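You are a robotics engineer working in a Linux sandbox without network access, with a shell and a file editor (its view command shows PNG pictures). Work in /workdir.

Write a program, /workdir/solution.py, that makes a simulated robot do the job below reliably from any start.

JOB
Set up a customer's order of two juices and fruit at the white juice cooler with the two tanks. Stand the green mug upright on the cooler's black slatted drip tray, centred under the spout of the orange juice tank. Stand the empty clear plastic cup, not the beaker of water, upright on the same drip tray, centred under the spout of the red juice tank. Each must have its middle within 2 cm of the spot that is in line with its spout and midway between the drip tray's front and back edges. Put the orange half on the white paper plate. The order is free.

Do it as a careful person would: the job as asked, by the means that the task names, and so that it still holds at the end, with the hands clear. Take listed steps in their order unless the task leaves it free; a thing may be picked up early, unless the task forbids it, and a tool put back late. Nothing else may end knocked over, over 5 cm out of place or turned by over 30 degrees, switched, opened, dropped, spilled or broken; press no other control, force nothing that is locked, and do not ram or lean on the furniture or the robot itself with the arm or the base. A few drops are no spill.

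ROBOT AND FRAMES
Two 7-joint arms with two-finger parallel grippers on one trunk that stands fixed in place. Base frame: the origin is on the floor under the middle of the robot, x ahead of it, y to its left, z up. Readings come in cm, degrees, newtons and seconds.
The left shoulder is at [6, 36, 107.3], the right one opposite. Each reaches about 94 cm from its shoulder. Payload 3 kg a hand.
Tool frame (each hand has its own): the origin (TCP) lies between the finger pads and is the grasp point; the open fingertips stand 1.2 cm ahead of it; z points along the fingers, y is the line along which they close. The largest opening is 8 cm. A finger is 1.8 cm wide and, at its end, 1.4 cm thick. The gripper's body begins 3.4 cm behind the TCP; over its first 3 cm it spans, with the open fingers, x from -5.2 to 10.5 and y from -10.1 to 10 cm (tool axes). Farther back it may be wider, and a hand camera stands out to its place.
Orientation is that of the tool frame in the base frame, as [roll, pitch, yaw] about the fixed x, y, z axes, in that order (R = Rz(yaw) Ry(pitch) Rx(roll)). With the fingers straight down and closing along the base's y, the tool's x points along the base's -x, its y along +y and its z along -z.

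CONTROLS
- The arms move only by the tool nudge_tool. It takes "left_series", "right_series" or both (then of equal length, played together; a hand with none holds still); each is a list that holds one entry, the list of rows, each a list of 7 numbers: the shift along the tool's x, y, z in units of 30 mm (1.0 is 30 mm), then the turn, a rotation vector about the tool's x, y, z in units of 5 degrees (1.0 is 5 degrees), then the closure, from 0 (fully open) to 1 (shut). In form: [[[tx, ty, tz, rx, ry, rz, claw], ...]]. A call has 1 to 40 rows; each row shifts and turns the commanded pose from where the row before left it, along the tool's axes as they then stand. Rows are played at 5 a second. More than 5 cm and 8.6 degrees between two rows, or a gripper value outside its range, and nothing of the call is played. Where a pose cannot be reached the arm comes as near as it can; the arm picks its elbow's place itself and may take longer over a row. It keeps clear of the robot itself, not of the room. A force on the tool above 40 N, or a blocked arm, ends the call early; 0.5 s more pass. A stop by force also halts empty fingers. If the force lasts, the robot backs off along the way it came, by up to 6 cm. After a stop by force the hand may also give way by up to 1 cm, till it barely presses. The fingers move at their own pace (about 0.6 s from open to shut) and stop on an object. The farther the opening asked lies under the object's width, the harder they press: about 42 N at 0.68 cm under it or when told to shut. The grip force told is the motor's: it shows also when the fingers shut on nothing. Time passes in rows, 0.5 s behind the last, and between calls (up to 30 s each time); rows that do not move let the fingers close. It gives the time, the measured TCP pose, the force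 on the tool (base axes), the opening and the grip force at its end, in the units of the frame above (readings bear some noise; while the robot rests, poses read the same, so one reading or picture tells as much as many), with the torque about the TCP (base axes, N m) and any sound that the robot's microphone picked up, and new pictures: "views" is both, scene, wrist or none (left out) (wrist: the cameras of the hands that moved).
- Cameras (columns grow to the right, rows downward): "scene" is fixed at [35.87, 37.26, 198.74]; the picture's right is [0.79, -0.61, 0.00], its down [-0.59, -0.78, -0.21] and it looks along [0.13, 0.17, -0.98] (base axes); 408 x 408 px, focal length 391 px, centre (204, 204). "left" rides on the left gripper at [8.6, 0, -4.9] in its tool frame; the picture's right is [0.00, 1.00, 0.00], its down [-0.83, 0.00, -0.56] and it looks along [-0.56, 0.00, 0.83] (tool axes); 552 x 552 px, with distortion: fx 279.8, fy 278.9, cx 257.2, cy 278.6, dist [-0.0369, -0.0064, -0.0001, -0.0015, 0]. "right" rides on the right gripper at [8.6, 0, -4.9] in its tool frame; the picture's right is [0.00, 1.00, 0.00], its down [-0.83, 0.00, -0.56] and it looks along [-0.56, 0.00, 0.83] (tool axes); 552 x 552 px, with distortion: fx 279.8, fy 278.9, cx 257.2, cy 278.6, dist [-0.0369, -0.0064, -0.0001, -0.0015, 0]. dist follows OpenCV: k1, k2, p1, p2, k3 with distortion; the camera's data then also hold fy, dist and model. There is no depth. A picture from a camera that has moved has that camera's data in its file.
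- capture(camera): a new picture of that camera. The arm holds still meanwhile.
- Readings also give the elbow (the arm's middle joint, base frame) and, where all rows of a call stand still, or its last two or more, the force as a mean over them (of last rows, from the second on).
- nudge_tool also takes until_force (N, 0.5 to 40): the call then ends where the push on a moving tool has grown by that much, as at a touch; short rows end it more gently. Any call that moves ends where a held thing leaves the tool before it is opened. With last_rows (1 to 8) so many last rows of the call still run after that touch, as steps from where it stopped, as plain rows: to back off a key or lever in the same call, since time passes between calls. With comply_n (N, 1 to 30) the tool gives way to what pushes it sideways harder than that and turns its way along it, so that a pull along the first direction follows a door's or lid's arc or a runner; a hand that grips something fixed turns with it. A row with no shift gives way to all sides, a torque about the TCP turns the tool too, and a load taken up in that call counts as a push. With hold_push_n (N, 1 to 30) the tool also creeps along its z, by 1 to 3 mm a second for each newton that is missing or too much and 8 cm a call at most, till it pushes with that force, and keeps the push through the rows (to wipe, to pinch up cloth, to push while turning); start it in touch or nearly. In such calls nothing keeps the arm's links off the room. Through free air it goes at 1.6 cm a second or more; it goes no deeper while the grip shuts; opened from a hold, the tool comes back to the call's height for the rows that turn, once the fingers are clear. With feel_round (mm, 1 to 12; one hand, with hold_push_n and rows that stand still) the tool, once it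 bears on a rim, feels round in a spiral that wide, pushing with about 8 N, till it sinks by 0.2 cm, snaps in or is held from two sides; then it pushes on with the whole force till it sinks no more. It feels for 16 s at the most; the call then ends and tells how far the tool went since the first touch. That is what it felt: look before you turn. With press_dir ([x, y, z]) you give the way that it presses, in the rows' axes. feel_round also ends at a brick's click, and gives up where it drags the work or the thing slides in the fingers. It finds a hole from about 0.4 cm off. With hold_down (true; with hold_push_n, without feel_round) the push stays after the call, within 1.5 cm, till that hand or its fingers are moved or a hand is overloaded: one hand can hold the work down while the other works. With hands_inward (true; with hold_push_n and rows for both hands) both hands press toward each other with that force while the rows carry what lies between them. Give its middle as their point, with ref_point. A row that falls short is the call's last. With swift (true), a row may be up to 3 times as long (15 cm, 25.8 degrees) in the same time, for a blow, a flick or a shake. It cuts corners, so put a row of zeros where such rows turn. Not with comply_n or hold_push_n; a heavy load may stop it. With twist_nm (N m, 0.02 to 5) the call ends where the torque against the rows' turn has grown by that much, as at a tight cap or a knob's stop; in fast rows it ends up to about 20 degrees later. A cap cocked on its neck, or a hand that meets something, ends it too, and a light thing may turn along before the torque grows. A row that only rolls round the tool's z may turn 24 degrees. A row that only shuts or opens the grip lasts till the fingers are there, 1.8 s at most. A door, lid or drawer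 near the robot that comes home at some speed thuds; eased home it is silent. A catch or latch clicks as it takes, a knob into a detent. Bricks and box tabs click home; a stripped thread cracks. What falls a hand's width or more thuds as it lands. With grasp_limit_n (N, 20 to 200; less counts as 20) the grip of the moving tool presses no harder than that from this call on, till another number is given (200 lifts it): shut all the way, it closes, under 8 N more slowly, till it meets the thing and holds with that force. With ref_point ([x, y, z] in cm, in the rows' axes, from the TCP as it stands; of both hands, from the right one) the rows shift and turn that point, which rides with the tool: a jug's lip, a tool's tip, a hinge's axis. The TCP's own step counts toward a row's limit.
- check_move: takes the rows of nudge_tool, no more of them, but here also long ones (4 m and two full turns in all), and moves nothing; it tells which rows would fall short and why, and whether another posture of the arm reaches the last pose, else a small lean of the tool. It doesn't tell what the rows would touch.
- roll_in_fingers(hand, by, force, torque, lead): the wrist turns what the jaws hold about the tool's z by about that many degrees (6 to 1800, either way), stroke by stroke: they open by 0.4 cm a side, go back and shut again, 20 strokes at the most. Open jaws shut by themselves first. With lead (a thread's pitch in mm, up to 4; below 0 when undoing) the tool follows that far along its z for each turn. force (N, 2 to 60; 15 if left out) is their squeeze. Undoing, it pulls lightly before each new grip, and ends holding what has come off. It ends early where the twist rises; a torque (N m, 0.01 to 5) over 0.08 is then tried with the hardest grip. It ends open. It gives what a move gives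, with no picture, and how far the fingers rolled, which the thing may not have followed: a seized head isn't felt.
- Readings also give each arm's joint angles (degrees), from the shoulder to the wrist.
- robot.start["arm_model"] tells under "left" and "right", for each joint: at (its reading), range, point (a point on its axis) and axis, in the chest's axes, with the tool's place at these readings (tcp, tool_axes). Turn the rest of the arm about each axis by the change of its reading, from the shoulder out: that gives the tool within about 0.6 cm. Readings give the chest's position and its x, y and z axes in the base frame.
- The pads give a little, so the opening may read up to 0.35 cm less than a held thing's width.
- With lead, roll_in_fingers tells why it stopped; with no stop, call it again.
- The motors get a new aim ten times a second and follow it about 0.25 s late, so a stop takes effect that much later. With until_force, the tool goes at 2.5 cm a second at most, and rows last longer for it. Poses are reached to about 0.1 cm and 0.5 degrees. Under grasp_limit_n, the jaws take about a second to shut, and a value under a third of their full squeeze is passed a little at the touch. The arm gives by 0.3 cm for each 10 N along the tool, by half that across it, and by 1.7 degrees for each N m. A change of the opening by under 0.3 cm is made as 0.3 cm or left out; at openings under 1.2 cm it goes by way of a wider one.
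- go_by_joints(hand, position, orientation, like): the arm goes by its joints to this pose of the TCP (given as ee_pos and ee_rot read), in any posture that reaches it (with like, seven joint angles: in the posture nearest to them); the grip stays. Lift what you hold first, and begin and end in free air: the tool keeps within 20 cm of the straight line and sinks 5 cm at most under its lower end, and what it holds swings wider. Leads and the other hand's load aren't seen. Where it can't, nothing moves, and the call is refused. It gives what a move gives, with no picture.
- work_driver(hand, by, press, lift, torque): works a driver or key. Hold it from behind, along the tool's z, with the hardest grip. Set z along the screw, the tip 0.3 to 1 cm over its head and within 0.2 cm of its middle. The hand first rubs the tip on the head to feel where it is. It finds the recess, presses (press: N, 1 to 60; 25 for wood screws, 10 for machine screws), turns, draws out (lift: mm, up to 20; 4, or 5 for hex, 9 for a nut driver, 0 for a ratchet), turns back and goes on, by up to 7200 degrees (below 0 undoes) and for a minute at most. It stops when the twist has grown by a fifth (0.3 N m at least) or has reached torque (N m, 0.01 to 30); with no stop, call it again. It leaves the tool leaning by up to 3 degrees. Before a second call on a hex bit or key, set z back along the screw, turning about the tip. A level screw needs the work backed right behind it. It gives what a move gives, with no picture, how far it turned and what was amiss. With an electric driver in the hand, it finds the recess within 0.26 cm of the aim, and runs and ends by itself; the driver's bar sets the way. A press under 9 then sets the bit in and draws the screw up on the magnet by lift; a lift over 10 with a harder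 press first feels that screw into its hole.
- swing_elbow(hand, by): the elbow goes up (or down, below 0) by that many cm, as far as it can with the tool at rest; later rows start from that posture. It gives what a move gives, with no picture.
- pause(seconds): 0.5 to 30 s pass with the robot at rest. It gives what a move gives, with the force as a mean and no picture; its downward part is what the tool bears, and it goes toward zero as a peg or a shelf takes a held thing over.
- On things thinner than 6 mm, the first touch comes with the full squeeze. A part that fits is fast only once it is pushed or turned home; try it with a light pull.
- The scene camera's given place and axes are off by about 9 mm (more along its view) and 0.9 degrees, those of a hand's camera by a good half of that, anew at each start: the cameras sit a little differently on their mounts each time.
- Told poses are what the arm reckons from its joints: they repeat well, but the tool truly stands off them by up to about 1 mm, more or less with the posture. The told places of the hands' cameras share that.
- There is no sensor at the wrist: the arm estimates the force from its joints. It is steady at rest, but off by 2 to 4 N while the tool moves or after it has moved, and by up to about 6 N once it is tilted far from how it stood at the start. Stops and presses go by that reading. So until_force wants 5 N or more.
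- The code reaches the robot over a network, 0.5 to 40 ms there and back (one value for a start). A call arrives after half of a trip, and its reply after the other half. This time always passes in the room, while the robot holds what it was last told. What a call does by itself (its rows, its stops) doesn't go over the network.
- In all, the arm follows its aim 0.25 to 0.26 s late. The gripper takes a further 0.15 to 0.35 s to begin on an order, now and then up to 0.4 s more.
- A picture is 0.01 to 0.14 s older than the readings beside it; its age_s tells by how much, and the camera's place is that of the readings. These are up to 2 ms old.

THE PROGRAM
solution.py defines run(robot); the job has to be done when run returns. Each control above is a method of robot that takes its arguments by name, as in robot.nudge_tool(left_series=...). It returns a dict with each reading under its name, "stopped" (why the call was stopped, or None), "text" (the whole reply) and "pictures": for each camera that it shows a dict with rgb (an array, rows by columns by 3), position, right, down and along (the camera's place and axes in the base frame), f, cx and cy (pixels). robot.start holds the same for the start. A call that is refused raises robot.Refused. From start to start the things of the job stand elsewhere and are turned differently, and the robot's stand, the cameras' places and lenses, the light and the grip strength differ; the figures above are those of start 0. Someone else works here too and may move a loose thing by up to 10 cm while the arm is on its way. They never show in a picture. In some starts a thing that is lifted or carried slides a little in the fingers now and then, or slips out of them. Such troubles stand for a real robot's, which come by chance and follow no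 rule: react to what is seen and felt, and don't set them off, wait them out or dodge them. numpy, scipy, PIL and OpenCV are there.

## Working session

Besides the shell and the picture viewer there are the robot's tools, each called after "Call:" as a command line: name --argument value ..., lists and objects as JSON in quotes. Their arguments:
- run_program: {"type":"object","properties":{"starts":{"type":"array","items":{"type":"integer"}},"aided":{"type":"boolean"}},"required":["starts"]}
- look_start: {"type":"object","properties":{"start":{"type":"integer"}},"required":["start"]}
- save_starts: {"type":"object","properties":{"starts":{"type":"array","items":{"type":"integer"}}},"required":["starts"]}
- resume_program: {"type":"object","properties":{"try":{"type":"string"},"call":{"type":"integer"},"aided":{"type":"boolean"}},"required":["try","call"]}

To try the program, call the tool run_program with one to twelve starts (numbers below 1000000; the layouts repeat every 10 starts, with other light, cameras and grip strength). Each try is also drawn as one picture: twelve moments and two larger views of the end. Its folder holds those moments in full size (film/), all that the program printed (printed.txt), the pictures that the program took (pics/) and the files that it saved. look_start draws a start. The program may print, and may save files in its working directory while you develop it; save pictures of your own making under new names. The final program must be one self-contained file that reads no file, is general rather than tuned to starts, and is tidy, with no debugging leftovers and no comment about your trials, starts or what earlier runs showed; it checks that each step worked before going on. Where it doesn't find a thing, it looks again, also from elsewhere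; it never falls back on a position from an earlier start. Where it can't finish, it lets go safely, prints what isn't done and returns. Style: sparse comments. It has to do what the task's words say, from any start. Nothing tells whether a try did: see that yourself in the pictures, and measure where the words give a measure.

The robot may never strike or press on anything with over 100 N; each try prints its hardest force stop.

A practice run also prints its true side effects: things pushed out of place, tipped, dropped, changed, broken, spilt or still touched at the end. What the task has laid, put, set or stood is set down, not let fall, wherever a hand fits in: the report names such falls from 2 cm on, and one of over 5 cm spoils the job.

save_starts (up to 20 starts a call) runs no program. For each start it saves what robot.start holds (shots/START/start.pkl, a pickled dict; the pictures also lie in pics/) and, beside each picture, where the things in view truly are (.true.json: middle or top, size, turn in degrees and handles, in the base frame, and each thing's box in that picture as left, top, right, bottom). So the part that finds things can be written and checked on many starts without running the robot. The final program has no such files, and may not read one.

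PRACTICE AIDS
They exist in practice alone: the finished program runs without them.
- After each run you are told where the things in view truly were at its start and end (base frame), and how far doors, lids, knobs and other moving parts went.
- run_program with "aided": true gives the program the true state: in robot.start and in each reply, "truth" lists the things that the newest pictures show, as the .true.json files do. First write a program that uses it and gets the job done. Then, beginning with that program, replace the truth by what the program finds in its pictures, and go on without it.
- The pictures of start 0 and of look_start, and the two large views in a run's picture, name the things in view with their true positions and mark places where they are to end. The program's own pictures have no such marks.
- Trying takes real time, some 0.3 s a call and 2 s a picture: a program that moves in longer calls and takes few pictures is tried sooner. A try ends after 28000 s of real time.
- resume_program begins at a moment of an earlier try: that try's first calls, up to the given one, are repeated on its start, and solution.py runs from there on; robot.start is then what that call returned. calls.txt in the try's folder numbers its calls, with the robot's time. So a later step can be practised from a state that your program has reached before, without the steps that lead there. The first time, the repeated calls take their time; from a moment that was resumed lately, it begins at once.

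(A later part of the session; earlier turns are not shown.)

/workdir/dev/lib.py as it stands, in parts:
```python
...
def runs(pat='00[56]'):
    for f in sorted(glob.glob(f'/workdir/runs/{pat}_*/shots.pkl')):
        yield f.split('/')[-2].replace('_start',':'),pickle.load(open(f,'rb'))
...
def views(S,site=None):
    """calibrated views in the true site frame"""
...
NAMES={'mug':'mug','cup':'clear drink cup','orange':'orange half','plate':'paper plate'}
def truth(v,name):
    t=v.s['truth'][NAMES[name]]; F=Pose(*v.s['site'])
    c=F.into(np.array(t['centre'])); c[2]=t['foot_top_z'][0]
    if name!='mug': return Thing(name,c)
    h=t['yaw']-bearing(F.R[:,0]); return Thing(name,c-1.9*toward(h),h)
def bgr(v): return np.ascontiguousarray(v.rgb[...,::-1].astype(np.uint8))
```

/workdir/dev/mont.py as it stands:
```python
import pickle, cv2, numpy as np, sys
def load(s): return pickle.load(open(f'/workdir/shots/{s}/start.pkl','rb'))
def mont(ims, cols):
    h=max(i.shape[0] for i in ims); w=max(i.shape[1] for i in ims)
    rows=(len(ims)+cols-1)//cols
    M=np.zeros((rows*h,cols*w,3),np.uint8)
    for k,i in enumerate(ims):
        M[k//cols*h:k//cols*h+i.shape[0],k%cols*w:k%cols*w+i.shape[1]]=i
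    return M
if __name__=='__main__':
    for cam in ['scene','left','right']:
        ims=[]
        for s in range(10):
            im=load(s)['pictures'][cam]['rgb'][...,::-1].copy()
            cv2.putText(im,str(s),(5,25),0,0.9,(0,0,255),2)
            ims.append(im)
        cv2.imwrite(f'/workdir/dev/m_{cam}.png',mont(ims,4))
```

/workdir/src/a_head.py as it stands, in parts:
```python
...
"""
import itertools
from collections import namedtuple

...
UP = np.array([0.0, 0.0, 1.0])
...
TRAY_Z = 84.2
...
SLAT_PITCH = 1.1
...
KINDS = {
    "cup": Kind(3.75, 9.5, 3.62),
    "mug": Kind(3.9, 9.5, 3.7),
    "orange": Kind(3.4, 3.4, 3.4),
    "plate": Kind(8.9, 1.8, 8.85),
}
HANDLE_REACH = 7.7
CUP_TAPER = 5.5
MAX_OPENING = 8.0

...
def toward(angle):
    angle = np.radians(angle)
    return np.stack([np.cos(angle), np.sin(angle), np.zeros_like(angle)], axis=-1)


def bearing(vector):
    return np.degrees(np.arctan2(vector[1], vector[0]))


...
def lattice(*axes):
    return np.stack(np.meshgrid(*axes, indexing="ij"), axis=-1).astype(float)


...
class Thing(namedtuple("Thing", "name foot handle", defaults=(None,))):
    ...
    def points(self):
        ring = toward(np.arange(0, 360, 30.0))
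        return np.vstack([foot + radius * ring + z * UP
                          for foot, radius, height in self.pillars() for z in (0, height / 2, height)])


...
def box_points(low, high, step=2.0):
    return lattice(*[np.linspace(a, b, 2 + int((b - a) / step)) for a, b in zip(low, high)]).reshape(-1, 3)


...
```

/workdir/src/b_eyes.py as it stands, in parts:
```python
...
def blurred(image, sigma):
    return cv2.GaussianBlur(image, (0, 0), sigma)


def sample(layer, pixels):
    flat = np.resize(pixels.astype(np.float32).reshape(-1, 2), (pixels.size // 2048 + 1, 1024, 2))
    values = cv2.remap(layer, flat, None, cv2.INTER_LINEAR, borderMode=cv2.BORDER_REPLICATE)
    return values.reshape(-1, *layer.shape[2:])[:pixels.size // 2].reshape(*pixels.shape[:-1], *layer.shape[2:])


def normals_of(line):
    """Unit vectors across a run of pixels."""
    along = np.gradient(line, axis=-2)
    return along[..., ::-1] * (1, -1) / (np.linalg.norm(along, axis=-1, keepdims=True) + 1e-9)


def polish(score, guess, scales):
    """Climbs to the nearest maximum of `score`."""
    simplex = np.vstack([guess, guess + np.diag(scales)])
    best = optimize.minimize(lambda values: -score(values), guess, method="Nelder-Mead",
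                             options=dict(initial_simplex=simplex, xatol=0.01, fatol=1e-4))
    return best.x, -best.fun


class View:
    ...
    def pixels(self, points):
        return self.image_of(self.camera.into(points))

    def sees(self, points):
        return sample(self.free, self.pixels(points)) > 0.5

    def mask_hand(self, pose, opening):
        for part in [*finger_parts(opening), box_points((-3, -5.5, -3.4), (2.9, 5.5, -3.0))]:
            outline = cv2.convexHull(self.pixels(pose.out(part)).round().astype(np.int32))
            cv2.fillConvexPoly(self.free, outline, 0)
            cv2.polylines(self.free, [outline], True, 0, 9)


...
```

```bash
cd /workdir && python3 - <<'EOF'
p='src/b_eyes.py'; s=open(p).read()
s=s.replace('''    def mask_hand(self''','''    @functools.cached_property
    def grain(self):
        """How the edges and lines run at each pixel, as a doubled angle; faint ones count nearly in full."""
        dy, dx = np.gradient(blurred(self.shade, 0.9))
        noise = np.percentile(dx * dx + dy * dy, 35)
        tensor = blurred(np.dstack([dx * dx - dy * dy, 2 * dx * dy, dx * dx + dy * dy]), 1.1)
        return tensor[..., :2] / (tensor[..., 2:] + 4 * noise) * self.free[..., None]

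    @functools.cached_property
    def tints(self):
        red, green, blue = np.moveaxis(blurred(self.rgb, 0.8), 2, 0)
        orange = np.minimum((red - blue) / (red + 10) - 0.4, (red - green) / (red + 10) - 0.15)
        return {"mug": np.clip(((green - np.maximum(red, blue)) / (green + 10) - 0.12) / 0.15, 0, 1),
                "orange": np.clip(orange / 0.15, 0, 1)}

    def follows(self, line):
        """How well the picture's edges follow each run of points."""
        at = self.pixels(line)
        x, y = np.moveaxis(normals_of(at), -1, 0)
        grain = sample(self.grain, at)
        return (grain[..., 0] * (x * x - y * y) + grain[..., 1] * 2 * x * y).mean(axis=-1)

    def shows(self, layer, points):
        return sample(layer * self.free, self.pixels(points)).mean(axis=-1)

    def mask_hand(self''')
s+='''

# ---------------------------------------------------------------- finding the things

def arc(feet, radius, height, middle, half, count):
    angles = np.asarray(middle)[..., None] + half * (np.arange(count) * 2 + 1 - count) / count
    return feet[:, None] + radius * toward(angles) + height * UP


def wall_outline(view, feet, low, high, height):
    """The two side lines of an upright cone, and the bearing and half the width of the wall that shows."""
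    eye = view.camera.p - feet
    facing = bearing(eye.T)
    half = np.degrees(np.arccos(np.minimum((low + (high - low) * eye[:, 2] / height) / np.hypot(*eye[:, :2].T), 1)))
    part = np.linspace(0.15, 0.9, 6)[:, None]
    sides = [feet[:, None] + (low + (high - low) * part) * toward(facing + way * half)[:, None] + height * part * UP
             for way in (1, -1)]
    return sides, facing, half


def vessel_fit(view, feet, low, high, height):
    sides, facing, half = wall_outline(view, feet, low, high, height)
    return 0.7 * view.follows(arc(feet, high, height, 0.0, 180, 28)) + 0.15 * sum(map(view.follows, sides))


def cup_fit(view, feet):
    return vessel_fit(view, feet, CUP_BASE, KINDS["cup"].ring, KINDS["cup"].height)


def mug_fit(view, feet):
    """A rim over a green wall, with no green inside it."""
    radius, height, ring = KINDS["mug"]
    facing, green = bearing((view.camera.p - feet).T), view.tints["mug"]
    wall = np.hstack([arc(feet, radius, z, facing, 60, 5) for z in (3.0, 7.5)])
    colour = view.shows(green, wall) - view.shows(green, arc(feet, 2.6, height, 0.0, 180, 8))
    return 0.5 * vessel_fit(view, feet, radius - 0.2, radius, height) + 0.5 * colour


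def plate_fit(view, feet):
    """A rim that is lighter inside than outside."""
    _, height, ring = KINDS["plate"]
    inside, outside = (sample(view.shade, view.pixels(arc(feet, ring + way, height, 0.0, 180, 24))) for way in (-0.6, 0.6))
    return 0.5 * view.follows(arc(feet, ring, height, 0.0, 180, 32)) + 0.5 * np.tanh((inside - outside) / 0.15).mean(axis=-1)


def dome_outline(view, feet, radius):
    sight = feet - view.camera.p
    span = np.linalg.norm(sight, axis=1)[:, None, None]
    sight = sight[:, None] / span
    level = np.cross(sight, UP)
    level /= np.linalg.norm(level, axis=-1, keepdims=True) + 1e-9
    around = toward(np.arange(0, 360, 18.0))
    ball = around[:, :1] * level + around[:, 1:2] * np.cross(level, sight)
    ball = ball * np.sqrt(np.maximum(1 - (radius / span) ** 2, 0)) - sight * radius / span
    base = around[:, :1] * level + around[:, 1:2] * np.cross(UP, level)
    return feet[:, None] + radius * np.where(ball[..., 2:] > 0, ball, base)


def orange_fit(view, feet):
    """Orange inside a dome's outline and not around it."""
    shows = [view.shows(view.tints["orange"], dome_outline(view, feet, KINDS["orange"].radius * scale))
             for scale in (0.5, 0.85, 0.97, 1.05, 1.2)]
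    return sum(shows[:3]) / 3 - sum(shows[3:]) / 2


FITS = {"plate": plate_fit, "orange": orange_fit, "mug": mug_fit, "cup": cup_fit}


def fit_map(view, name, feet):
    """The fit at each of these feet, and the share of the thing that would show there."""
    flat, kind = feet.reshape(-1, 3), KINDS[name]
    share = view.sees(arc(flat, kind.radius, kind.height, 0.0, 180, 8)).mean(axis=1)
    fit = np.zeros(len(flat))
    if (share > 0.4).any():
        fit[share > 0.4] = FITS[name](view, flat[share > 0.4])
    return fit.reshape(feet.shape[:-1]), (share * (share > 0.4)).reshape(feet.shape[:-1])
'''
open(p,'w').write(s)
p='src/a_head.py'; s=open(p).read()
s=s.replace("import itertools\n","import functools\nimport itertools\n").replace("CUP_TAPER = 5.5\n","CUP_TAPER, CUP_BASE = 5.5, 2.7\n")
open(p,'w').write(s)
EOF
cd dev && cat > t4.py <<'EOF'
from lib import *
G=lattice(np.arange(-6,54,.4),np.arange(22,100,.4),[80.])[:,:,0]
ims=[]
for name,S in runs():
    V=[v for v in views(S) if v.tag in('survey',)]
    row=[]
    for n in FITS:
        t=time.time(); M=[fit_map(v,n,G) for v in V]
        tot=sum(ndimage.maximum_filter(f,3) for f,w in M)/(sum(w for f,w in M)+0.5)
        tr=truth(V[0],n).foot; d=np.linalg.norm(G-tr,axis=2); far=(d>4)
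        if n=='cup': far&=np.linalg.norm(G-truth(V[0],'mug').foot,axis=2)>6
        b=G.reshape(-1,3)[np.where(d<4,tot,-1).argmax()]; o=G.reshape(-1,3)[np.where(far,tot,-1).argmax()]
        print(name,n,'true %.2f'%tot[d<4].max(),(b-tr)[:2],'other %.2f'%tot[far].max(),o[:2],np.array([f[d<1.2].max() for f,w in M]),'%.1fs'%(time.time()-t))
        row.append(np.clip(tot[::-1,::-1]*300,0,255).astype(np.uint8))
    ims.append(np.dstack([np.hstack(row)]*3))
cv2.imwrite('v.png',mont(ims,2))
EOF
python3 t4.py
```

```text
005:25 plate true 0.81 [-0.2  0.5] other 0.34 [43.6 40. ] [0.67 0.8  0.77 0.54] 1.4s
005:25 orange true 0.73 [ 0.6 -0.4] other 0.21 [42.4 55.6] [0.8  0.84 0.81 0.81] 1.6s
005:25 mug true 0.94 [ 0.7 -0.3] other 0.31 [ 6.4 37.2] [0.93 0.73 0.88 0.42] 1.0s
005:25 cup true 0.48 [-0.5 -0.6] other 0.38 [43.6 68.8] [0.72 0.   0.   0.  ] 0.8s
006:30 plate true 0.60 [ 0.21 -0.35] other 0.41 [42.8 40.4] [0.82 0.41 0.69 0.56] 1.0s
006:30 orange true 0.74 [-0.04  0.1 ] other 0.12 [28.4 68.4] [0.83 0.88 0.8  0.83] 1.6s
006:30 mug true 0.83 [-0.18 -0.5 ] other 0.24 [31.6 83.6] [0.95 0.59 0.84 0.93] 0.9s
006:30 cup true 0.40 [-0.63 -0.11] other 0.49 [43.2 68.8] [0.6 0.  0.  0. ] 0.7s
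006:31 plate true 0.88 [-0.4 -0.1] other 0.35 [42.8 39.2] [0.99 0.99 0.99 0.99] 1.0s
006:31 orange true 0.73 [ 0.  -0.1] other 0.18 [34.  68.4] [0.86 0.82 0.8  0.81] 1.7s
006:31 mug true 0.78 [-0.7 -0.1] other 0.24 [31.2 82.8] [0.9  0.49 0.6  0.  ] 0.8s
006:31 cup true 0.57 [-0.4 -0.5] other 0.41 [31.2 82.8] [0.85 0.   0.   0.  ] 0.7s
006:32 plate true 0.63 [ 0.32 -0.01] other 0.38 [42.4 40. ] [0.53 0.48 0.71 0.  ] 1.2s
006:32 orange true 0.75 [-0.19 -0.07] other 0.10 [29.6 68. ] [0.91 0.86 0.85 0.77] 1.6s
006:32 mug true 0.91 [-0.25 -0.01] other 0.26 [10.4 32.8] [0.95 0.45 0.86 0.8 ] 0.8s
006:32 cup true 0.41 [-0.6  0.1] other 0.54 [42.8 68.8] [0.61 0.   0.   0.  ] 0.7s
006:33 plate true 0.89 [-0.3 -0. ] other 0.46 [12.4 99.2] [0.67 0.71 0.98 0.63] 1.3s
006:33 orange true 0.72 [-0.3 -0.4] other 0.15 [22.4 41.6] [0.74 0.82 0.86 0.84] 1.7s
006:33 mug true 0.92 [ 0.3 -0.2] other 0.41 [12.4 28. ] [0.92 0.96 0.4  0.86] 0.8s
006:33 cup true 0.48 [-0.5 -0.3] other 0.40 [30.  82.4] [0.72 0.   0.   0.  ] 0.6s
006:34 plate true 0.78 [-0.8 -0.1] other 0.42 [12.4 98.8] [0.86 0.69 0.83 0.74] 1.0s
006:34 orange true 0.74 [-0.6 -0.5] other 0.11 [28.8 54.4] [0.81 0.82 0.83 0.88] 1.5s
006:34 mug true 1.11 [-1.   0.3] other 0.26 [14.  24.8] [0.96 0.81 0.   0.63] 0.8s
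006:34 cup true 0.49 [-0.8 -0.4] other 0.37 [42.4 68.8] [0.73 0.   0.   0.  ] 0.6s
006:36 plate true 0.80 [-0.4  0.3] other 0.33 [12.8 99.2] [0.99 0.8  0.72 0.52] 1.0s
006:36 orange true 0.73 [-0.1 -0.4] other 0.13 [30.8 57.2] [0.83 0.72 0.84 0.91] 1.6s
006:36 mug true 0.85 [-0.2 -0.8] other 0.30 [13.2 42.4] [0.95 0.94 0.96 0.97] 1.6s
006:36 cup true 0.62 [-0.3 -0.6] other 0.39 [42.4 68.4] [0.71 0.6  0.   0.  ] 0.9s
006:37 plate true 0.80 [-0.4  0.1] other 0.41 [42.4 40.4] [0.61 0.81 0.88 0.49] 1.3s
006:37 orange true 0.77 [-0.8  0.2] other 0.10 [30.  63.6] [0.89 0.83 0.88 0.87] 1.9s
006:37 mug true 0.66 [-0.8 -0.5] other 0.24 [-1.2 38.8] [0.58 0.   0.82 0.  ] 0.9s
006:37 cup true 0.44 [-0.5 -0.1] other 0.49 [42.4 69.2] [0.65 0.   0.   0.  ] 0.8s
006:38 plate true 0.89 [-0.6  0.1] other 0.53 [13.2 99.2] [0.65 0.68 0.96 0.62] 1.3s
006:38 orange true 0.78 [0.2 0.2] other 0.14 [ 0.8 56.8] [0.85 0.46 0.8  0.42] 1.8s
006:38 mug true 0.81 [-1.  -0.6] other 0.32 [12.4 34. ] [0.78 0.83 0.88 0.88] 0.9s
006:38 cup true 0.64 [-1.1 -0.1] other 0.48 [30.4 82.4] [0.84 0.32 0.   0.  ] 0.7s
006:39 plate true 0.81 [-0.6  0.2] other 0.36 [43.2 40. ] [0.95 0.75 0.85 0.8 ] 1.3s
006:39 orange true 0.77 [-0.4  0.1] other 0.11 [26.8 70.4] [0.89 0.78 0.92 0.87] 2.2s
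006:39 mug true 0.83 [-0.7 -0.2] other 0.23 [31.2 83.2] [0.92 0.82 0.9  0.75] 0.9s
006:39 cup true 0.41 [-0.6 -0.3] other 0.41 [42.8 68.8] [0.62 0.   0.   0.  ] 0.8s
```

View /workdir/dev/v.png

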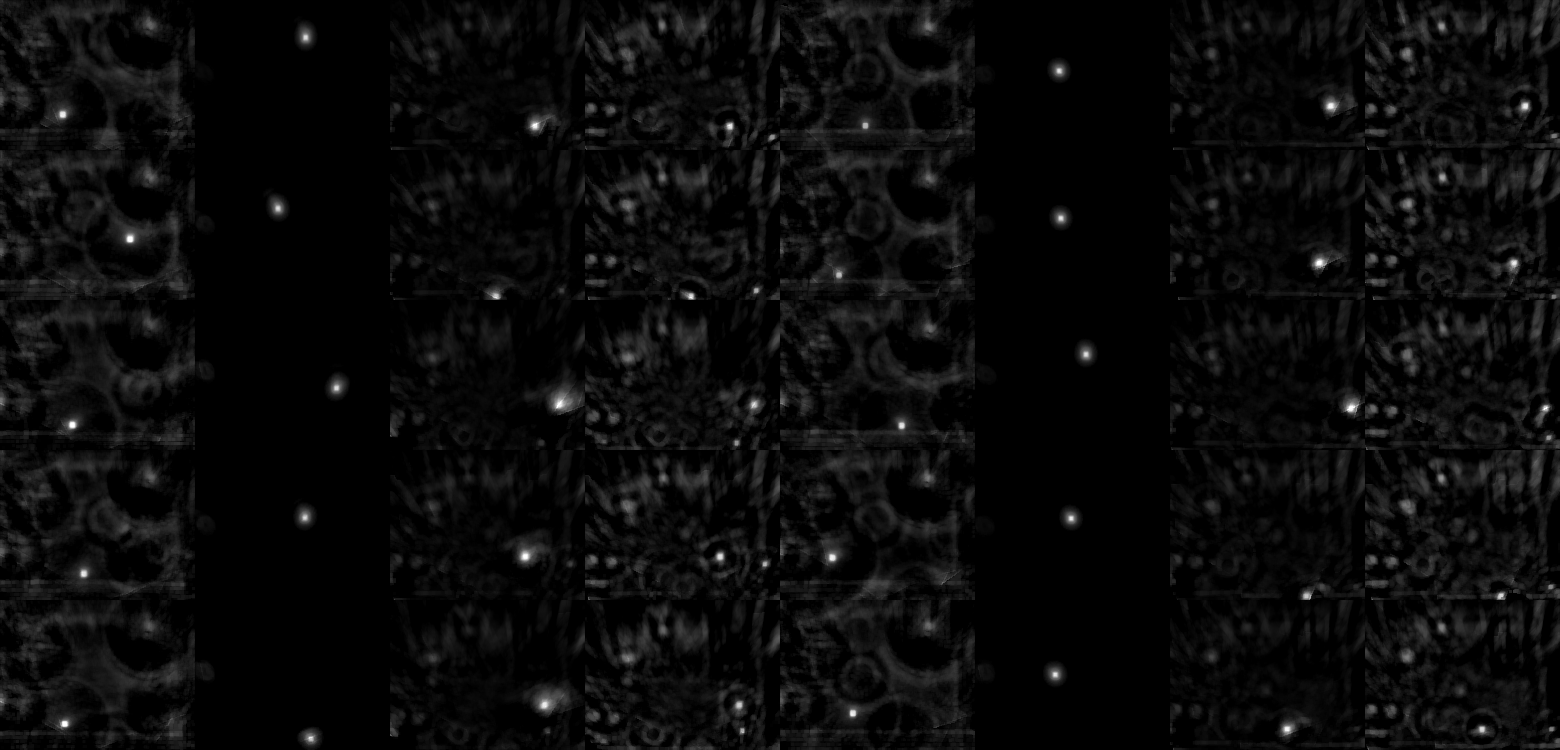

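```bash
cd /workdir/dev && cat > t5.py <<'EOF'
from lib import *
def local(v,n,c,reach,step):
    G=lattice(np.arange(-reach,reach+.01,step),np.arange(-reach,reach+.01,step),[0.])[:,:,0]+c
    f,w=fit_map(v,n,G); return G,f,w
for name,S in runs():
    for v in views(S):
        k=v.tag.split()
        if k[0] in('hover','check','released') :
            n=k[1]; tr=truth(v,n).foot; t=time.time()
            G,f,w=local(v,n,tr,12,.25); d=np.linalg.norm(G-tr,axis=2)
            if n=='cup': f[np.linalg.norm((G-truth(v,'mug').foot)[...,:2],axis=2)<6]=0
            b=G.reshape(-1,3)[np.where(d<2,f,-1).argmax()]
            p,fit=polish(lambda q:FITS[n](v,np.array([[*q,tr[2]]]))[0],b[:2],(.1,.1))
            cam=v.camera.p-tr
            print(v.tag,name,v.cam[0],'fit %.2f'%fit,p-tr[:2],'other %.2f'%f[d>2].max(),'share %.1f'%w[d<.2].max(),'cam',cam.round(0),'tilt',v.s['truth'][NAMES[n]]['tilt'])
EOF
python3 t5.py | sort -s -k1,2
```

```text
check cup 005:25 r fit 0.53 [ 0.33 -0.11] other 0.54 share 1.0 cam [-19.  -0.  24.] tilt 0
check cup 005:25 r fit 0.62 [ 0.31 -0.07] other 0.43 share 1.0 cam [-22.  -0.  20.] tilt 0
check cup 006:30 l fit 0.43 [-0.29 -0.07] other 0.49 share 1.0 cam [-19.  -0.  24.] tilt 0
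check cup 006:30 l fit 0.35 [-0.26  0.01] other 0.42 share 1.0 cam [-22.  -0.  20.] tilt 0
check cup 006:31 r fit 0.50 [-0.27 -0.18] other 0.35 share 1.0 cam [-19.  -0.  17.] tilt 0
check cup 006:32 l fit 0.55 [-0.36  0.  ] other 0.50 share 1.0 cam [-17.  -0.  22.] tilt 0
check cup 006:32 l fit 0.52 [-0.18  0.01] other 0.39 share 1.0 cam [-20.   0.  19.] tilt 0
check cup 006:33 r fit 0.42 [-0.29 -0.1 ] other 0.50 share 1.0 cam [-18.   0.  23.] tilt 0
check cup 006:33 r fit 0.35 [-0.22 -0.14] other 0.39 share 1.0 cam [-21.   0.  20.] tilt 0
check cup 006:34 r fit 0.43 [-0.71 -0.15] other 0.37 share 1.0 cam [-21.  -0.  19.] tilt 0
check cup 006:36 r fit 0.62 [-0.33 -0.17] other 0.50 share 1.0 cam [-19.  -0.  23.] tilt 0
check cup 006:36 r fit 0.55 [-0.45 -0.17] other 0.40 share 1.0 cam [-22.   0.  20.] tilt 0
check cup 006:37 r fit 0.42 [-0.48  0.08] other 0.52 share 1.0 cam [-19.   0.  23.] tilt 0
check cup 006:37 r fit 0.43 [-0.52 -0.18] other 0.42 share 1.0 cam [-19. -10.  19.] tilt 0
check cup 006:38 r fit 0.41 [-0.28  0.15] other 0.48 share 1.0 cam [-19.   0.  23.] tilt 0
check cup 006:38 r fit 0.37 [-0.4   0.16] other 0.38 share 1.0 cam [-22.   0.  19.] tilt 0
check cup 006:39 r fit 0.50 [-0.32  0.04] other 0.47 share 1.0 cam [-18.  -0.  23.] tilt 0
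check cup 006:39 r fit 0.50 [-0.36 -0.03] other 0.39 share 1.0 cam [-21.  -1.  19.] tilt 0
check mug 005:25 l fit 0.93 [ 0.02 -0.24] other 0.54 share 1.0 cam [-19.  -0.  24.] tilt 0
check mug 005:25 l fit 0.94 [ 0.11 -0.08] other 0.63 share 1.0 cam [-22.  -0.  20.] tilt 0
check mug 006:30 l fit 0.96 [ 0.16 -0.12] other 0.60 share 1.0 cam [-19.  -0.  24.] tilt 0
check mug 006:30 l fit 0.95 [0.1 0. ] other 0.65 share 1.0 cam [-22.  -0.  20.] tilt 0
check mug 006:31 l fit 0.94 [-0.26 -0.18] other 0.63 share 1.0 cam [-19.  -0.  23.] tilt 0
check mug 006:31 l fit 0.95 [ 0.09 -0.15] other 0.69 share 1.0 cam [-22.  -0.  19.] tilt 0
check mug 006:32 l fit 0.96 [0.22 0.11] other 0.60 share 1.0 cam [-17.  -0.  22.] tilt 0
check mug 006:32 l fit 0.95 [0.09 0.11] other 0.70 share 1.0 cam [-20.  -0.  19.] tilt 0
check mug 006:33 l fit 0.95 [-0.   -0.07] other 0.48 share 1.0 cam [-18.   0.  23.] tilt 0
check mug 006:33 l fit 0.93 [-0.03 -0.12] other 0.63 share 1.0 cam [-21.   0.  19.] tilt 0
check mug 006:36 l fit 0.93 [-0.09 -0.14] other 0.51 share 1.0 cam [-18.  -1.  22.] tilt 0
check mug 006:36 l fit 0.93 [ 0.01 -0.13] other 0.64 share 1.0 cam [-21.  -1.  19.] tilt 0
check mug 006:38 l fit 0.95 [-0.31 -0.21] other 0.54 share 1.0 cam [-18.  -0.  23.] tilt 0
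check mug 006:38 l fit 0.96 [-0.25 -0.19] other 0.64 share 1.0 cam [-21.  -0.  19.] tilt 0
check mug 006:39 l fit 0.93 [-0.21  0.03] other 0.60 share 1.0 cam [-19.  -0.  23.] tilt 0
check mug 006:39 l fit 0.94 [-0.15 -0.09] other 0.66 share 1.0 cam [-22.  -0.  19.] tilt 0
check orange 005:25 l fit 0.88 [0.13 0.12] other 0.24 share 1.0 cam [-11.   0.  29.] tilt 0
check orange 005:25 l fit 0.94 [ 0.09 -0.02] other 0.35 share 1.0 cam [-22.   1.  20.] tilt 0
hover cup 005:25 r fit 0.77 [-0.28 -0.03] other 0.40 share 1.0 cam [-13.  -0.  18.] tilt 0
hover cup 006:30 l fit 0.63 [-0.09 -0.07] other 0.34 share 1.0 cam [-13.   3.  18.] tilt 0
hover cup 006:31 r fit 0.73 [-0.3  -0.07] other 0.37 share 1.0 cam [-13.  -0.  18.] tilt 0
hover cup 006:31 r fit 0.74 [-0.2  -0.02] other 0.38 share 1.0 cam [-12.   3.  17.] tilt 0
hover cup 006:32 l fit 0.84 [-0.46 -0.03] other 0.41 share 1.0 cam [-11.  -2.  17.] tilt 0
hover cup 006:33 r fit 0.65 [-0.31 -0.25] other 0.33 share 1.0 cam [-13.   0.  18.] tilt 0
hover cup 006:33 r fit 0.65 [-0.19 -0.15] other 0.39 share 1.0 cam [-12.  -3.  18.] tilt 0
hover cup 006:34 r fit 0.78 [-0.35  0.04] other 0.42 share 1.0 cam [-12.   3.  17.] tilt 0
hover cup 006:36 r fit 0.76 [-0.2   0.04] other 0.43 share 1.0 cam [-9. 10. 18.] tilt 0
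hover cup 006:37 r fit 0.67 [-0.26  0.43] other 0.55 share 1.0 cam [-9.  9. 19.] tilt 0
hover cup 006:38 r fit 0.71 [-0.12 -0.01] other 0.37 share 1.0 cam [-13.  -3.  17.] tilt 0
hover cup 006:39 r fit 0.61 [-0.02  0.01] other 0.41 share 1.0 cam [-9.  8. 17.] tilt 0
hover cup 006:39 l fit 0.59 [0.03 0.13] other 0.35 share 1.0 cam [-3. 13. 17.] tilt 0
hover mug 005:25 l fit 0.96 [-0.01 -0.14] other 0.44 share 1.0 cam [-13.   1.  19.] tilt 0
hover mug 006:30 l fit 0.96 [ 0.09 -0.16] other 0.47 share 1.0 cam [-13.   0.  19.] tilt 0
hover mug 006:30 l fit 0.97 [-0.12 -0.16] other 0.46 share 1.0 cam [-13.   0.  19.] tilt 0
hover mug 006:31 l fit 0.94 [-0.4  -0.09] other 0.40 share 1.0 cam [-13.   1.  19.] tilt 0
hover mug 006:32 l fit 0.97 [-0.27 -0.04] other 0.42 share 1.0 cam [-12.   1.  18.] tilt 0
hover mug 006:33 l fit 0.95 [0.02 0.23] other 0.44 share 1.0 cam [-9.  9. 18.] tilt 0
hover mug 006:36 l fit 0.96 [-0.25 -0.21] other 0.49 share 1.0 cam [-13.   1.  18.] tilt 0
hover mug 006:36 l fit 0.97 [-0.2  -0.24] other 0.47 share 1.0 cam [-13.   0.  18.] tilt 0
hover mug 006:37 l fit 0.97 [-0.06 -0.15] other 0.45 share 1.0 cam [-12.   1.  18.] tilt 0
hover mug 006:38 l fit 0.93 [-0.19 -0.21] other 0.43 share 1.0 cam [-12.   1.  19.] tilt 0
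hover mug 006:39 l fit 0.96 [-0.32 -0.18] other 0.44 share 1.0 cam [-13.   1.  19.] tilt 0
hover orange 005:25 l fit 0.98 [0.06 0.35] other 0.29 share 1.0 cam [-3.  1. 23.] tilt 0
released cup 005:25 r fit 0.55 [0.06 0.02] other 0.24 share 1.0 cam [-11.   0.  11.] tilt 0
released cup 006:30 l fit 0.33 [ 0.02 -0.25] other 0.20 share 1.0 cam [-12.   0.  11.] tilt 0
released cup 006:31 r fit 0.56 [-0.55 -0.13] other 0.24 share 1.0 cam [-11.   0.  11.] tilt 0
released cup 006:32 l fit 0.67 [-0.36 -0.  ] other 0.32 share 1.0 cam [-9.  1. 10.] tilt 0
released cup 006:33 r fit 0.37 [-0.23  0.02] other 0.31 share 1.0 cam [-11.  -0.  11.] tilt 0
released cup 006:34 r fit 0.45 [-0.4 -0. ] other 0.24 share 1.0 cam [-11.   0.  10.] tilt 0
released cup 006:36 r fit 0.50 [0.04 0.25] other 0.46 share 1.0 cam [-12.  -0.  11.] tilt 0
released cup 006:37 r fit 0.46 [-0.43  0.03] other 0.30 share 1.0 cam [-11.  -0.  12.] tilt 0
released cup 006:38 r fit 0.41 [-0.31  0.2 ] other 0.26 share 1.0 cam [-12.  -0.  11.] tilt 0
released cup 006:39 l fit 0.32 [-0.26  0.21] other 0.19 share 1.0 cam [-11.   4.  11.] tilt 0
released mug 005:25 l fit 0.88 [-0.21 -0.19] other 0.64 share 1.0 cam [-12.   1.  13.] tilt 0
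released mug 006:30 l fit 0.90 [ 0.08 -0.22] other 0.67 share 1.0 cam [-12.   0.  13.] tilt 0
released mug 006:31 l fit 0.90 [ 0.03 -0.21] other 0.66 share 1.0 cam [-12.   1.  14.] tilt 0
released mug 006:32 l fit 0.89 [0.11 0.08] other 0.70 share 0.9 cam [-10.   1.  12.] tilt 0
released mug 006:33 l fit 0.88 [-0.03  0.22] other 0.67 share 1.0 cam [-10.   5.  11.] tilt 0
released mug 006:36 l fit 0.86 [ 0.29 -0.02] other 0.67 share 1.0 cam [-11.   0.  12.] tilt 0
released mug 006:37 l fit 0.92 [-0.19 -0.14] other 0.69 share 1.0 cam [-10.   1.  12.] tilt 0
released mug 006:38 l fit 0.90 [-0.01 -0.19] other 0.68 share 1.0 cam [-11.   1.  13.] tilt 0
released mug 006:39 l fit 0.88 [-0.13 -0.18] other 0.67 share 1.0 cam [-12.   0.  13.] tilt 0
released orange 005:25 l fit 1.00 [-0.1   0.27] other 0.30 share 0.9 cam [ 3. -1. 16.] tilt 0
```

```bash
cd /workdir/dev && cat > t6.py <<'EOF'
from lib import *
D=[]
for name,S in runs():
    for v in views(S):
        if v.tag in('hover cup','check cup','released cup'): D.append(v)
H=[v for v in D if v.tag=='hover cup']
R=[]
for v in H:
    tr=truth(v,'cup').foot
    p,f=polish(lambda q:vessel_fit(v,np.array([[q[0],q[1],tr[2]]]),q[2],q[3],9.6)[0],np.r_[tr[:2]+(-.15,0),2.7,3.62],(.15,.15,.2,.1)); R.append([*(p[:2]-tr[:2]),*p[2:],f])
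print(np.median(R,0),np.std(R,0))
def grain(v,s1,s2,k,pc,tray):
    dy,dx=np.gradient(blurred(v.shade,s1)); noise=np.percentile(dx*dx+dy*dy,pc)
    t=blurred(np.dstack([dx*dx-dy*dy,2*dx*dy,dx*dx+dy*dy]),s2); free=v.free.copy()
    if tray: cv2.fillConvexPoly(free,cv2.convexHull(v.pixels(box_points((-5.6,-19.2,80),(5.6,19.2,84.2))).astype(np.int32)),0)
    v.__dict__['grain']=t[...,:2]/(t[...,2:]+k*noise)*free[...,None]
for par in [(.9,1.1,4,35,0),(.9,1.1,4,35,1),(.9,1.1,1,35,1),(.9,2,1,35,1),(1.4,1.5,1,35,1),(1.4,2.2,1,35,1),(1.4,2.2,4,35,1),(.7,2,.5,35,1),(2,2.5,1,35,1)]:
    out={}
    for v in D:
        grain(v,*par[:4],par[4] and v.tag!='hover cup'); tr=truth(v,'cup').foot
        G=lattice(np.arange(-7,7,.25),np.arange(-9,9,.25),[0.])[:,:,0]+tr; f,w=fit_map(v,'cup',G); d=np.linalg.norm(G-tr,axis=2)
        f[np.linalg.norm((G-truth(v,'mug').foot)[...,:2],axis=2)<6]=0
        out.setdefault(v.tag,[]).append((f[d<1].max(),f[d>2].max()))
    print(par,' | '.join('%s true %.2f/%.2f other %.2f/%.2f margin %.2f'%(k[:5],np.min(a,0)[0],np.mean(a,0)[0],np.mean(a,0)[1],np.max(a,0)[1],min(x-y for x,y in a)) for k,a in out.items()))
EOF
python3 t6.py
```

```text
[-0.27 -0.01  2.85  3.64  0.77] [0.14 0.16 0.11 0.07 0.08]
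(0.9, 1.1, 4, 35, 0) hover true 0.55/0.68 other 0.34/0.55 margin 0.11 | relea true 0.30/0.44 other 0.24/0.32 margin 0.11 | check true 0.31/0.45 other 0.33/0.48 margin -0.07
(0.9, 1.1, 4, 35, 1) hover true 0.55/0.68 other 0.34/0.55 margin 0.11 | relea true 0.26/0.39 other 0.23/0.32 margin 0.07 | check true 0.26/0.37 other 0.19/0.24 margin 0.09
(0.9, 1.1, 1, 35, 1) hover true 0.64/0.74 other 0.37/0.58 margin 0.11 | relea true 0.36/0.50 other 0.30/0.41 margin 0.07 | check true 0.35/0.46 other 0.23/0.27 margin 0.14
(0.9, 2, 1, 35, 1) hover true 0.62/0.74 other 0.38/0.56 margin 0.14 | relea true 0.32/0.47 other 0.31/0.48 margin 0.07 | check true 0.32/0.44 other 0.22/0.27 margin 0.12
(1.4, 1.5, 1, 35, 1) hover true 0.64/0.75 other 0.40/0.56 margin 0.13 | relea true 0.36/0.50 other 0.34/0.45 margin 0.04 | check true 0.29/0.43 other 0.26/0.29 margin 0.05
(1.4, 2.2, 1, 35, 1) hover true 0.62/0.74 other 0.40/0.56 margin 0.14 | relea true 0.33/0.48 other 0.35/0.52 margin 0.03 | check true 0.27/0.41 other 0.25/0.29 margin 0.03
(1.4, 2.2, 4, 35, 1) hover true 0.56/0.68 other 0.37/0.52 margin 0.13 | relea true 0.23/0.37 other 0.25/0.37 margin 0.04 | check true 0.19/0.32 other 0.21/0.24 margin -0.02
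(0.7, 2, 0.5, 35, 1) hover true 0.62/0.74 other 0.38/0.56 margin 0.15 | relea true 0.34/0.48 other 0.32/0.50 margin 0.07 | check true 0.35/0.46 other 0.22/0.27 margin 0.15
(2, 2.5, 1, 35, 1) hover true 0.59/0.72 other 0.40/0.58 margin 0.10 | relea true 0.31/0.45 other 0.37/0.52 margin -0.03 | check true 0.18/0.34 other 0.27/0.31 margin -0.08
```

```bash
cd /workdir/dev && cat > t7.py <<'EOF'
from lib import *
ims=[]
for name,S in list(runs())[1:7:1]:
    V=views(S)
    for tag in('check cup','released cup'):
        v=[v for v in V if v.tag==tag][-1]; tr=truth(v,'cup').foot
        c=v.pixels(tr+5*UP); r=int(280*9/np.linalg.norm(v.camera.p-tr-5*UP))
        crop=lambda im:cv2.resize(cv2.getRectSubPix(im,(2*r,2*r),tuple(map(float,c))),(380,380),interpolation=cv2.INTER_CUBIC)[::-1,::-1]
        g=blurred(v.shade,.7); e=np.clip(128+(g-blurred(g,6))*900,0,255).astype(np.uint8)
        ims+=[crop(bgr(v)),crop(np.dstack([e]*3))]
cv2.imwrite('v.png',mont(ims[:16],4))
EOF
python3 t7.py
```

```text
(no output)
```

View /workdir/dev/v.png

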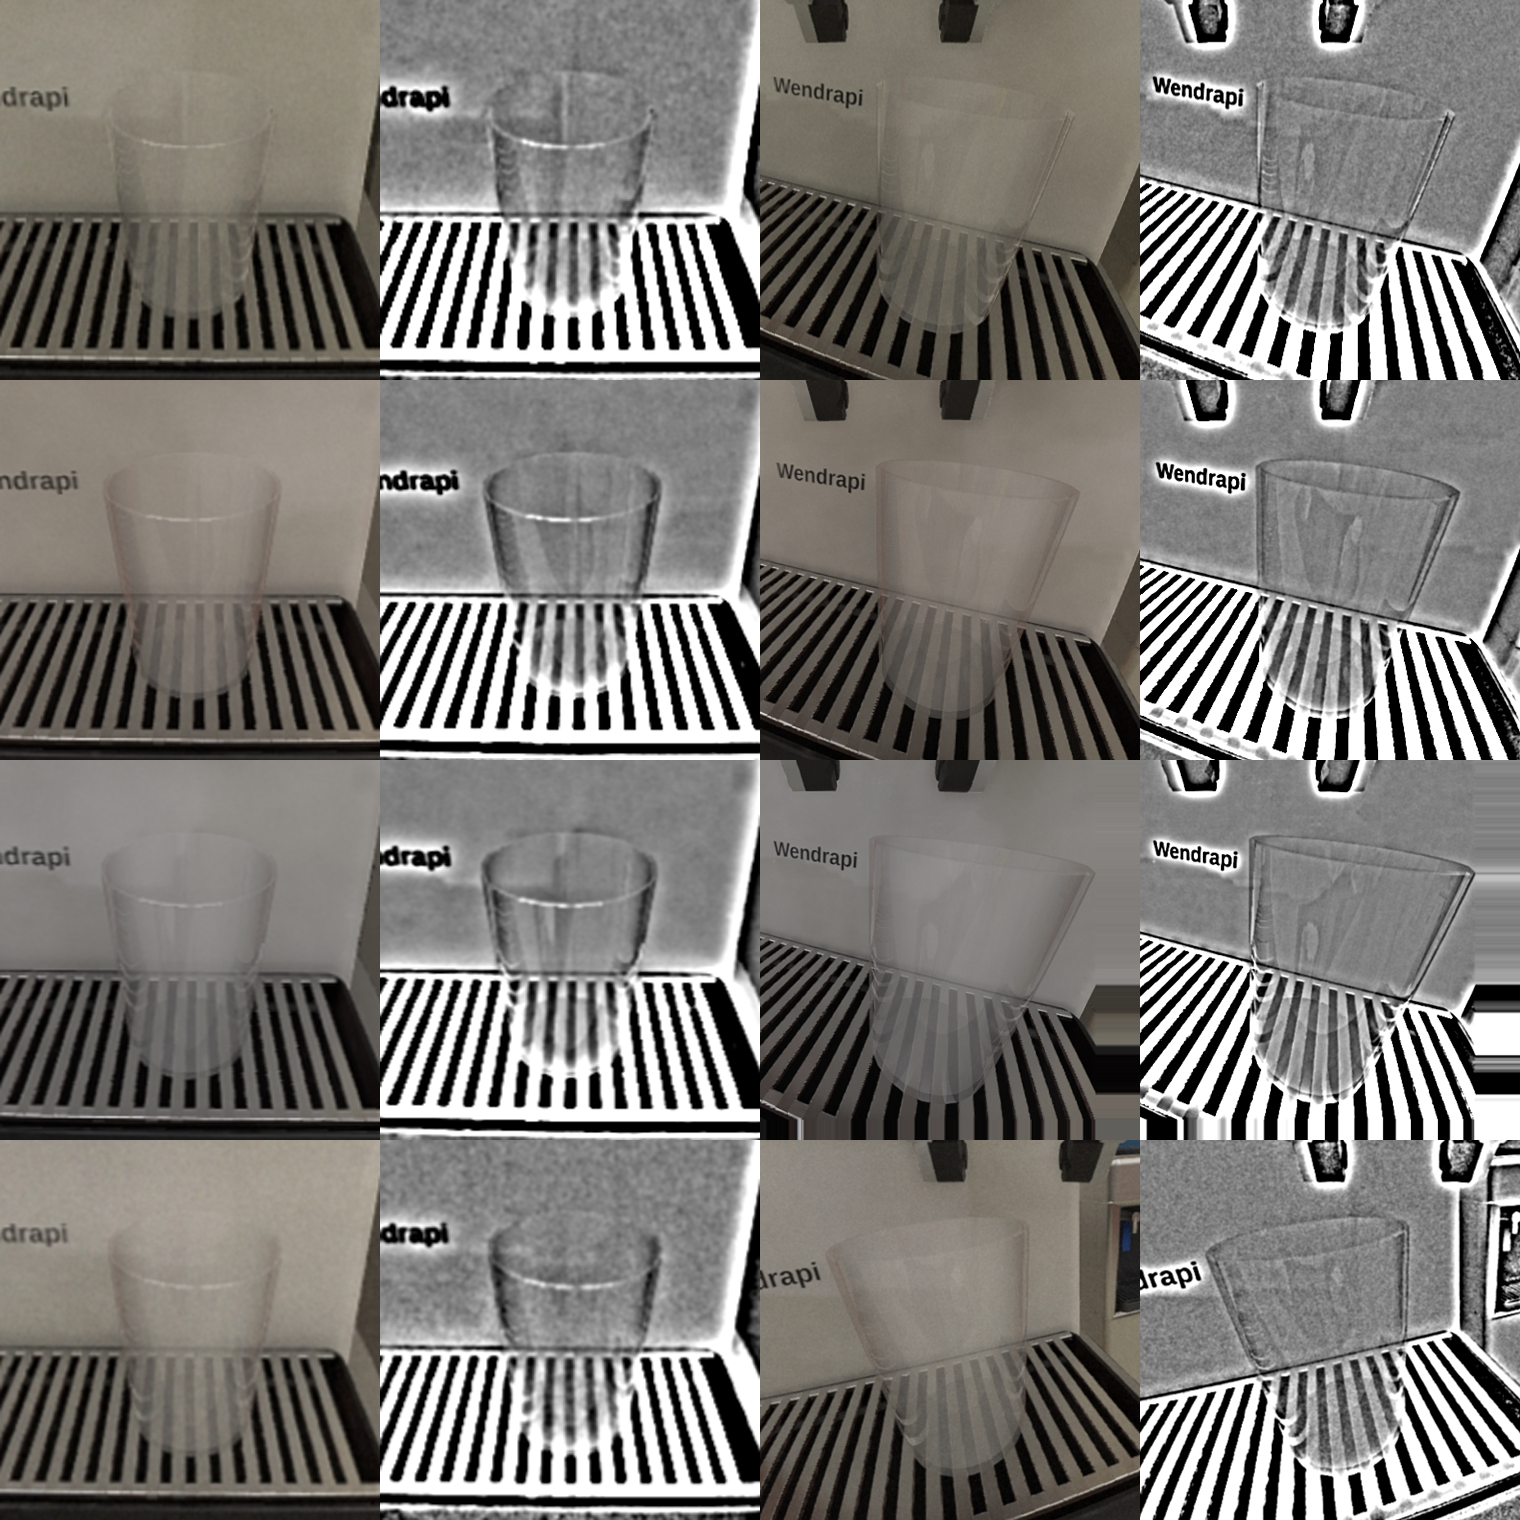

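```bash
cd /workdir && python3 - <<'EOF'
p='src/b_eyes.py'; s=open(p).read()
s=s.replace("blurred(self.shade, 0.9))","blurred(self.shade, 0.85))").replace("dx * dx + dy * dy]), 1.1)","dx * dx + dy * dy]), 1.4)").replace("+ 4 * noise)","+ noise)")
s=s.replace('''def cup_fit(view, feet):
    return vessel_fit(view, feet, CUP_BASE, KINDS["cup"].ring, KINDS["cup"].height)
''','''def cup_fit(view, feet):
    """A faint rim and sides; on the tray the cup also lightens the dark slots behind it."""
    _, height, ring = KINDS["cup"]
    edges = vessel_fit(view, feet, CUP_BASE, ring, height)
    if feet[0, 2] < TRAY_Z - 1:
        return edges
    pitch = int(SLAT_PITCH * view.focus[0] / np.linalg.norm(feet.mean(axis=0) - view.camera.p)) | 1
    slots = cv2.morphologyEx(blurred(view.shade, 0.7), cv2.MORPH_OPEN, np.ones((pitch, pitch)))
    _, facing, half = wall_outline(view, feet, CUP_BASE, ring, height)
    inside, outside = (sample(slots, view.pixels(np.hstack([arc(feet, CUP_BASE + way, 0.0, facing, 75, 8),
                                                            arc(feet, CUP_BASE + 0.2 + way, 2.0, facing, 2 * half[:, None], 2)])))
                       for way in (-0.5, 0.5))
    return 0.6 * edges + 0.55 * np.tanh((inside - outside) / 0.4).mean(axis=-1)
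''')
open(p,'w').write(s)
p='src/a_head.py'; s=open(p).read()
s=s.replace("5.5, 2.7","5.5, 2.83")
open(p,'w').write(s)
EOF
cd dev && python3 t5.py | sort -s -k1,2 | grep cup | awk '{$1=$1};1' | cut -c1-70
```

```text
check cup 005:25 r fit 0.88 [ 0.25 -0.12] other 0.44 share 1.0 cam [-1
check cup 005:25 r fit 0.93 [ 0.3 -0.04] other 0.49 share 1.0 cam [-22
check cup 006:30 l fit 0.85 [-0.3 -0.08] other 0.45 share 1.0 cam [-19
check cup 006:30 l fit 0.79 [-0.32 0.03] other 0.49 share 1.0 cam [-22
check cup 006:31 r fit 0.90 [-0.11 -0.14] other 0.48 share 1.0 cam [-1
check cup 006:32 l fit 0.92 [-0.37 -0.01] other 0.46 share 1.0 cam [-1
check cup 006:32 l fit 0.89 [-0.12 -0. ] other 0.46 share 1.0 cam [-20
check cup 006:33 r fit 0.83 [-0.34 -0.09] other 0.44 share 1.0 cam [-1
check cup 006:33 r fit 0.79 [-0.32 -0.11] other 0.43 share 1.0 cam [-2
check cup 006:34 r fit 0.84 [-0.74 -0.17] other 0.50 share 1.0 cam [-2
check cup 006:36 r fit 0.93 [-0.52 -0.08] other 0.47 share 1.0 cam [-1
check cup 006:36 r fit 0.90 [-0.45 -0.16] other 0.50 share 1.0 cam [-2
check cup 006:37 r fit 0.85 [-0.58 0.02] other 0.40 share 1.0 cam [-19
check cup 006:37 r fit 0.84 [-0.59 -0.24] other 0.40 share 1.0 cam [-1
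check cup 006:38 r fit 0.85 [-0.29 0.15] other 0.37 share 1.0 cam [-19
check cup 006:38 r fit 0.83 [-0.36 0.13] other 0.40 share 1.0 cam [-22
check cup 006:39 r fit 0.90 [-0.26 0.05] other 0.44 share 1.0 cam [-18
check cup 006:39 r fit 0.90 [-0.35 -0.04] other 0.49 share 1.0 cam [-2
hover cup 005:25 r fit 0.81 [-0.29 -0.02] other 0.40 share 1.0 cam [-1
hover cup 006:30 l fit 0.74 [-0.07 -0.15] other 0.37 share 1.0 cam [-1
hover cup 006:31 r fit 0.82 [-0.3 -0.07] other 0.40 share 1.0 cam [-13
hover cup 006:31 r fit 0.78 [-0.16 0.01] other 0.39 share 1.0 cam [-12
hover cup 006:32 l fit 0.89 [-0.44 -0.03] other 0.44 share 1.0 cam [-1
hover cup 006:33 r fit 0.72 [-0.25 -0.27] other 0.36 share 1.0 cam [-1
hover cup 006:33 r fit 0.73 [-0.17 -0.13] other 0.42 share 1.0 cam [-1
hover cup 006:34 r fit 0.83 [-0.37 0.03] other 0.46 share 1.0 cam [-12
hover cup 006:36 r fit 0.83 [-0.2 0.04] other 0.46 share 1.0 cam [-9. 
hover cup 006:37 r fit 0.72 [-0.17 0.24] other 0.57 share 1.0 cam [-9.
hover cup 006:38 r fit 0.79 [-0.19 0.1 ] other 0.38 share 1.0 cam [-13
hover cup 006:39 r fit 0.68 [-0.03 -0.04] other 0.42 share 1.0 cam [-9
hover cup 006:39 l fit 0.65 [0.05 0.12] other 0.36 share 1.0 cam [-3. 
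released cup 005:25 r fit 0.95 [0.02 0.04] other 0.49 share 1.0 cam [-
released cup 006:30 l fit 0.81 [-0.04 -0.02] other 0.43 share 1.0 cam 
released cup 006:31 r fit 0.92 [-0.48 -0.14] other 0.47 share 1.0 cam 
released cup 006:32 l fit 1.01 [-0.35 -0. ] other 0.43 share 1.0 cam [
released cup 006:33 r fit 0.87 [-0.26 -0.01] other 0.49 share 1.0 cam 
released cup 006:34 r fit 0.88 [-0.28 -0.14] other 0.41 share 1.0 cam 
released cup 006:36 r fit 0.87 [-0.07 0.11] other 0.52 share 1.0 cam [
released cup 006:37 r fit 0.90 [-0.33 0.18] other 0.43 share 1.0 cam [
released cup 006:38 r fit 0.87 [-0.28 0.17] other 0.46 share 1.0 cam [
released cup 006:39 l fit 0.82 [-0.52 0.19] other 0.46 share 1.0 cam [
```

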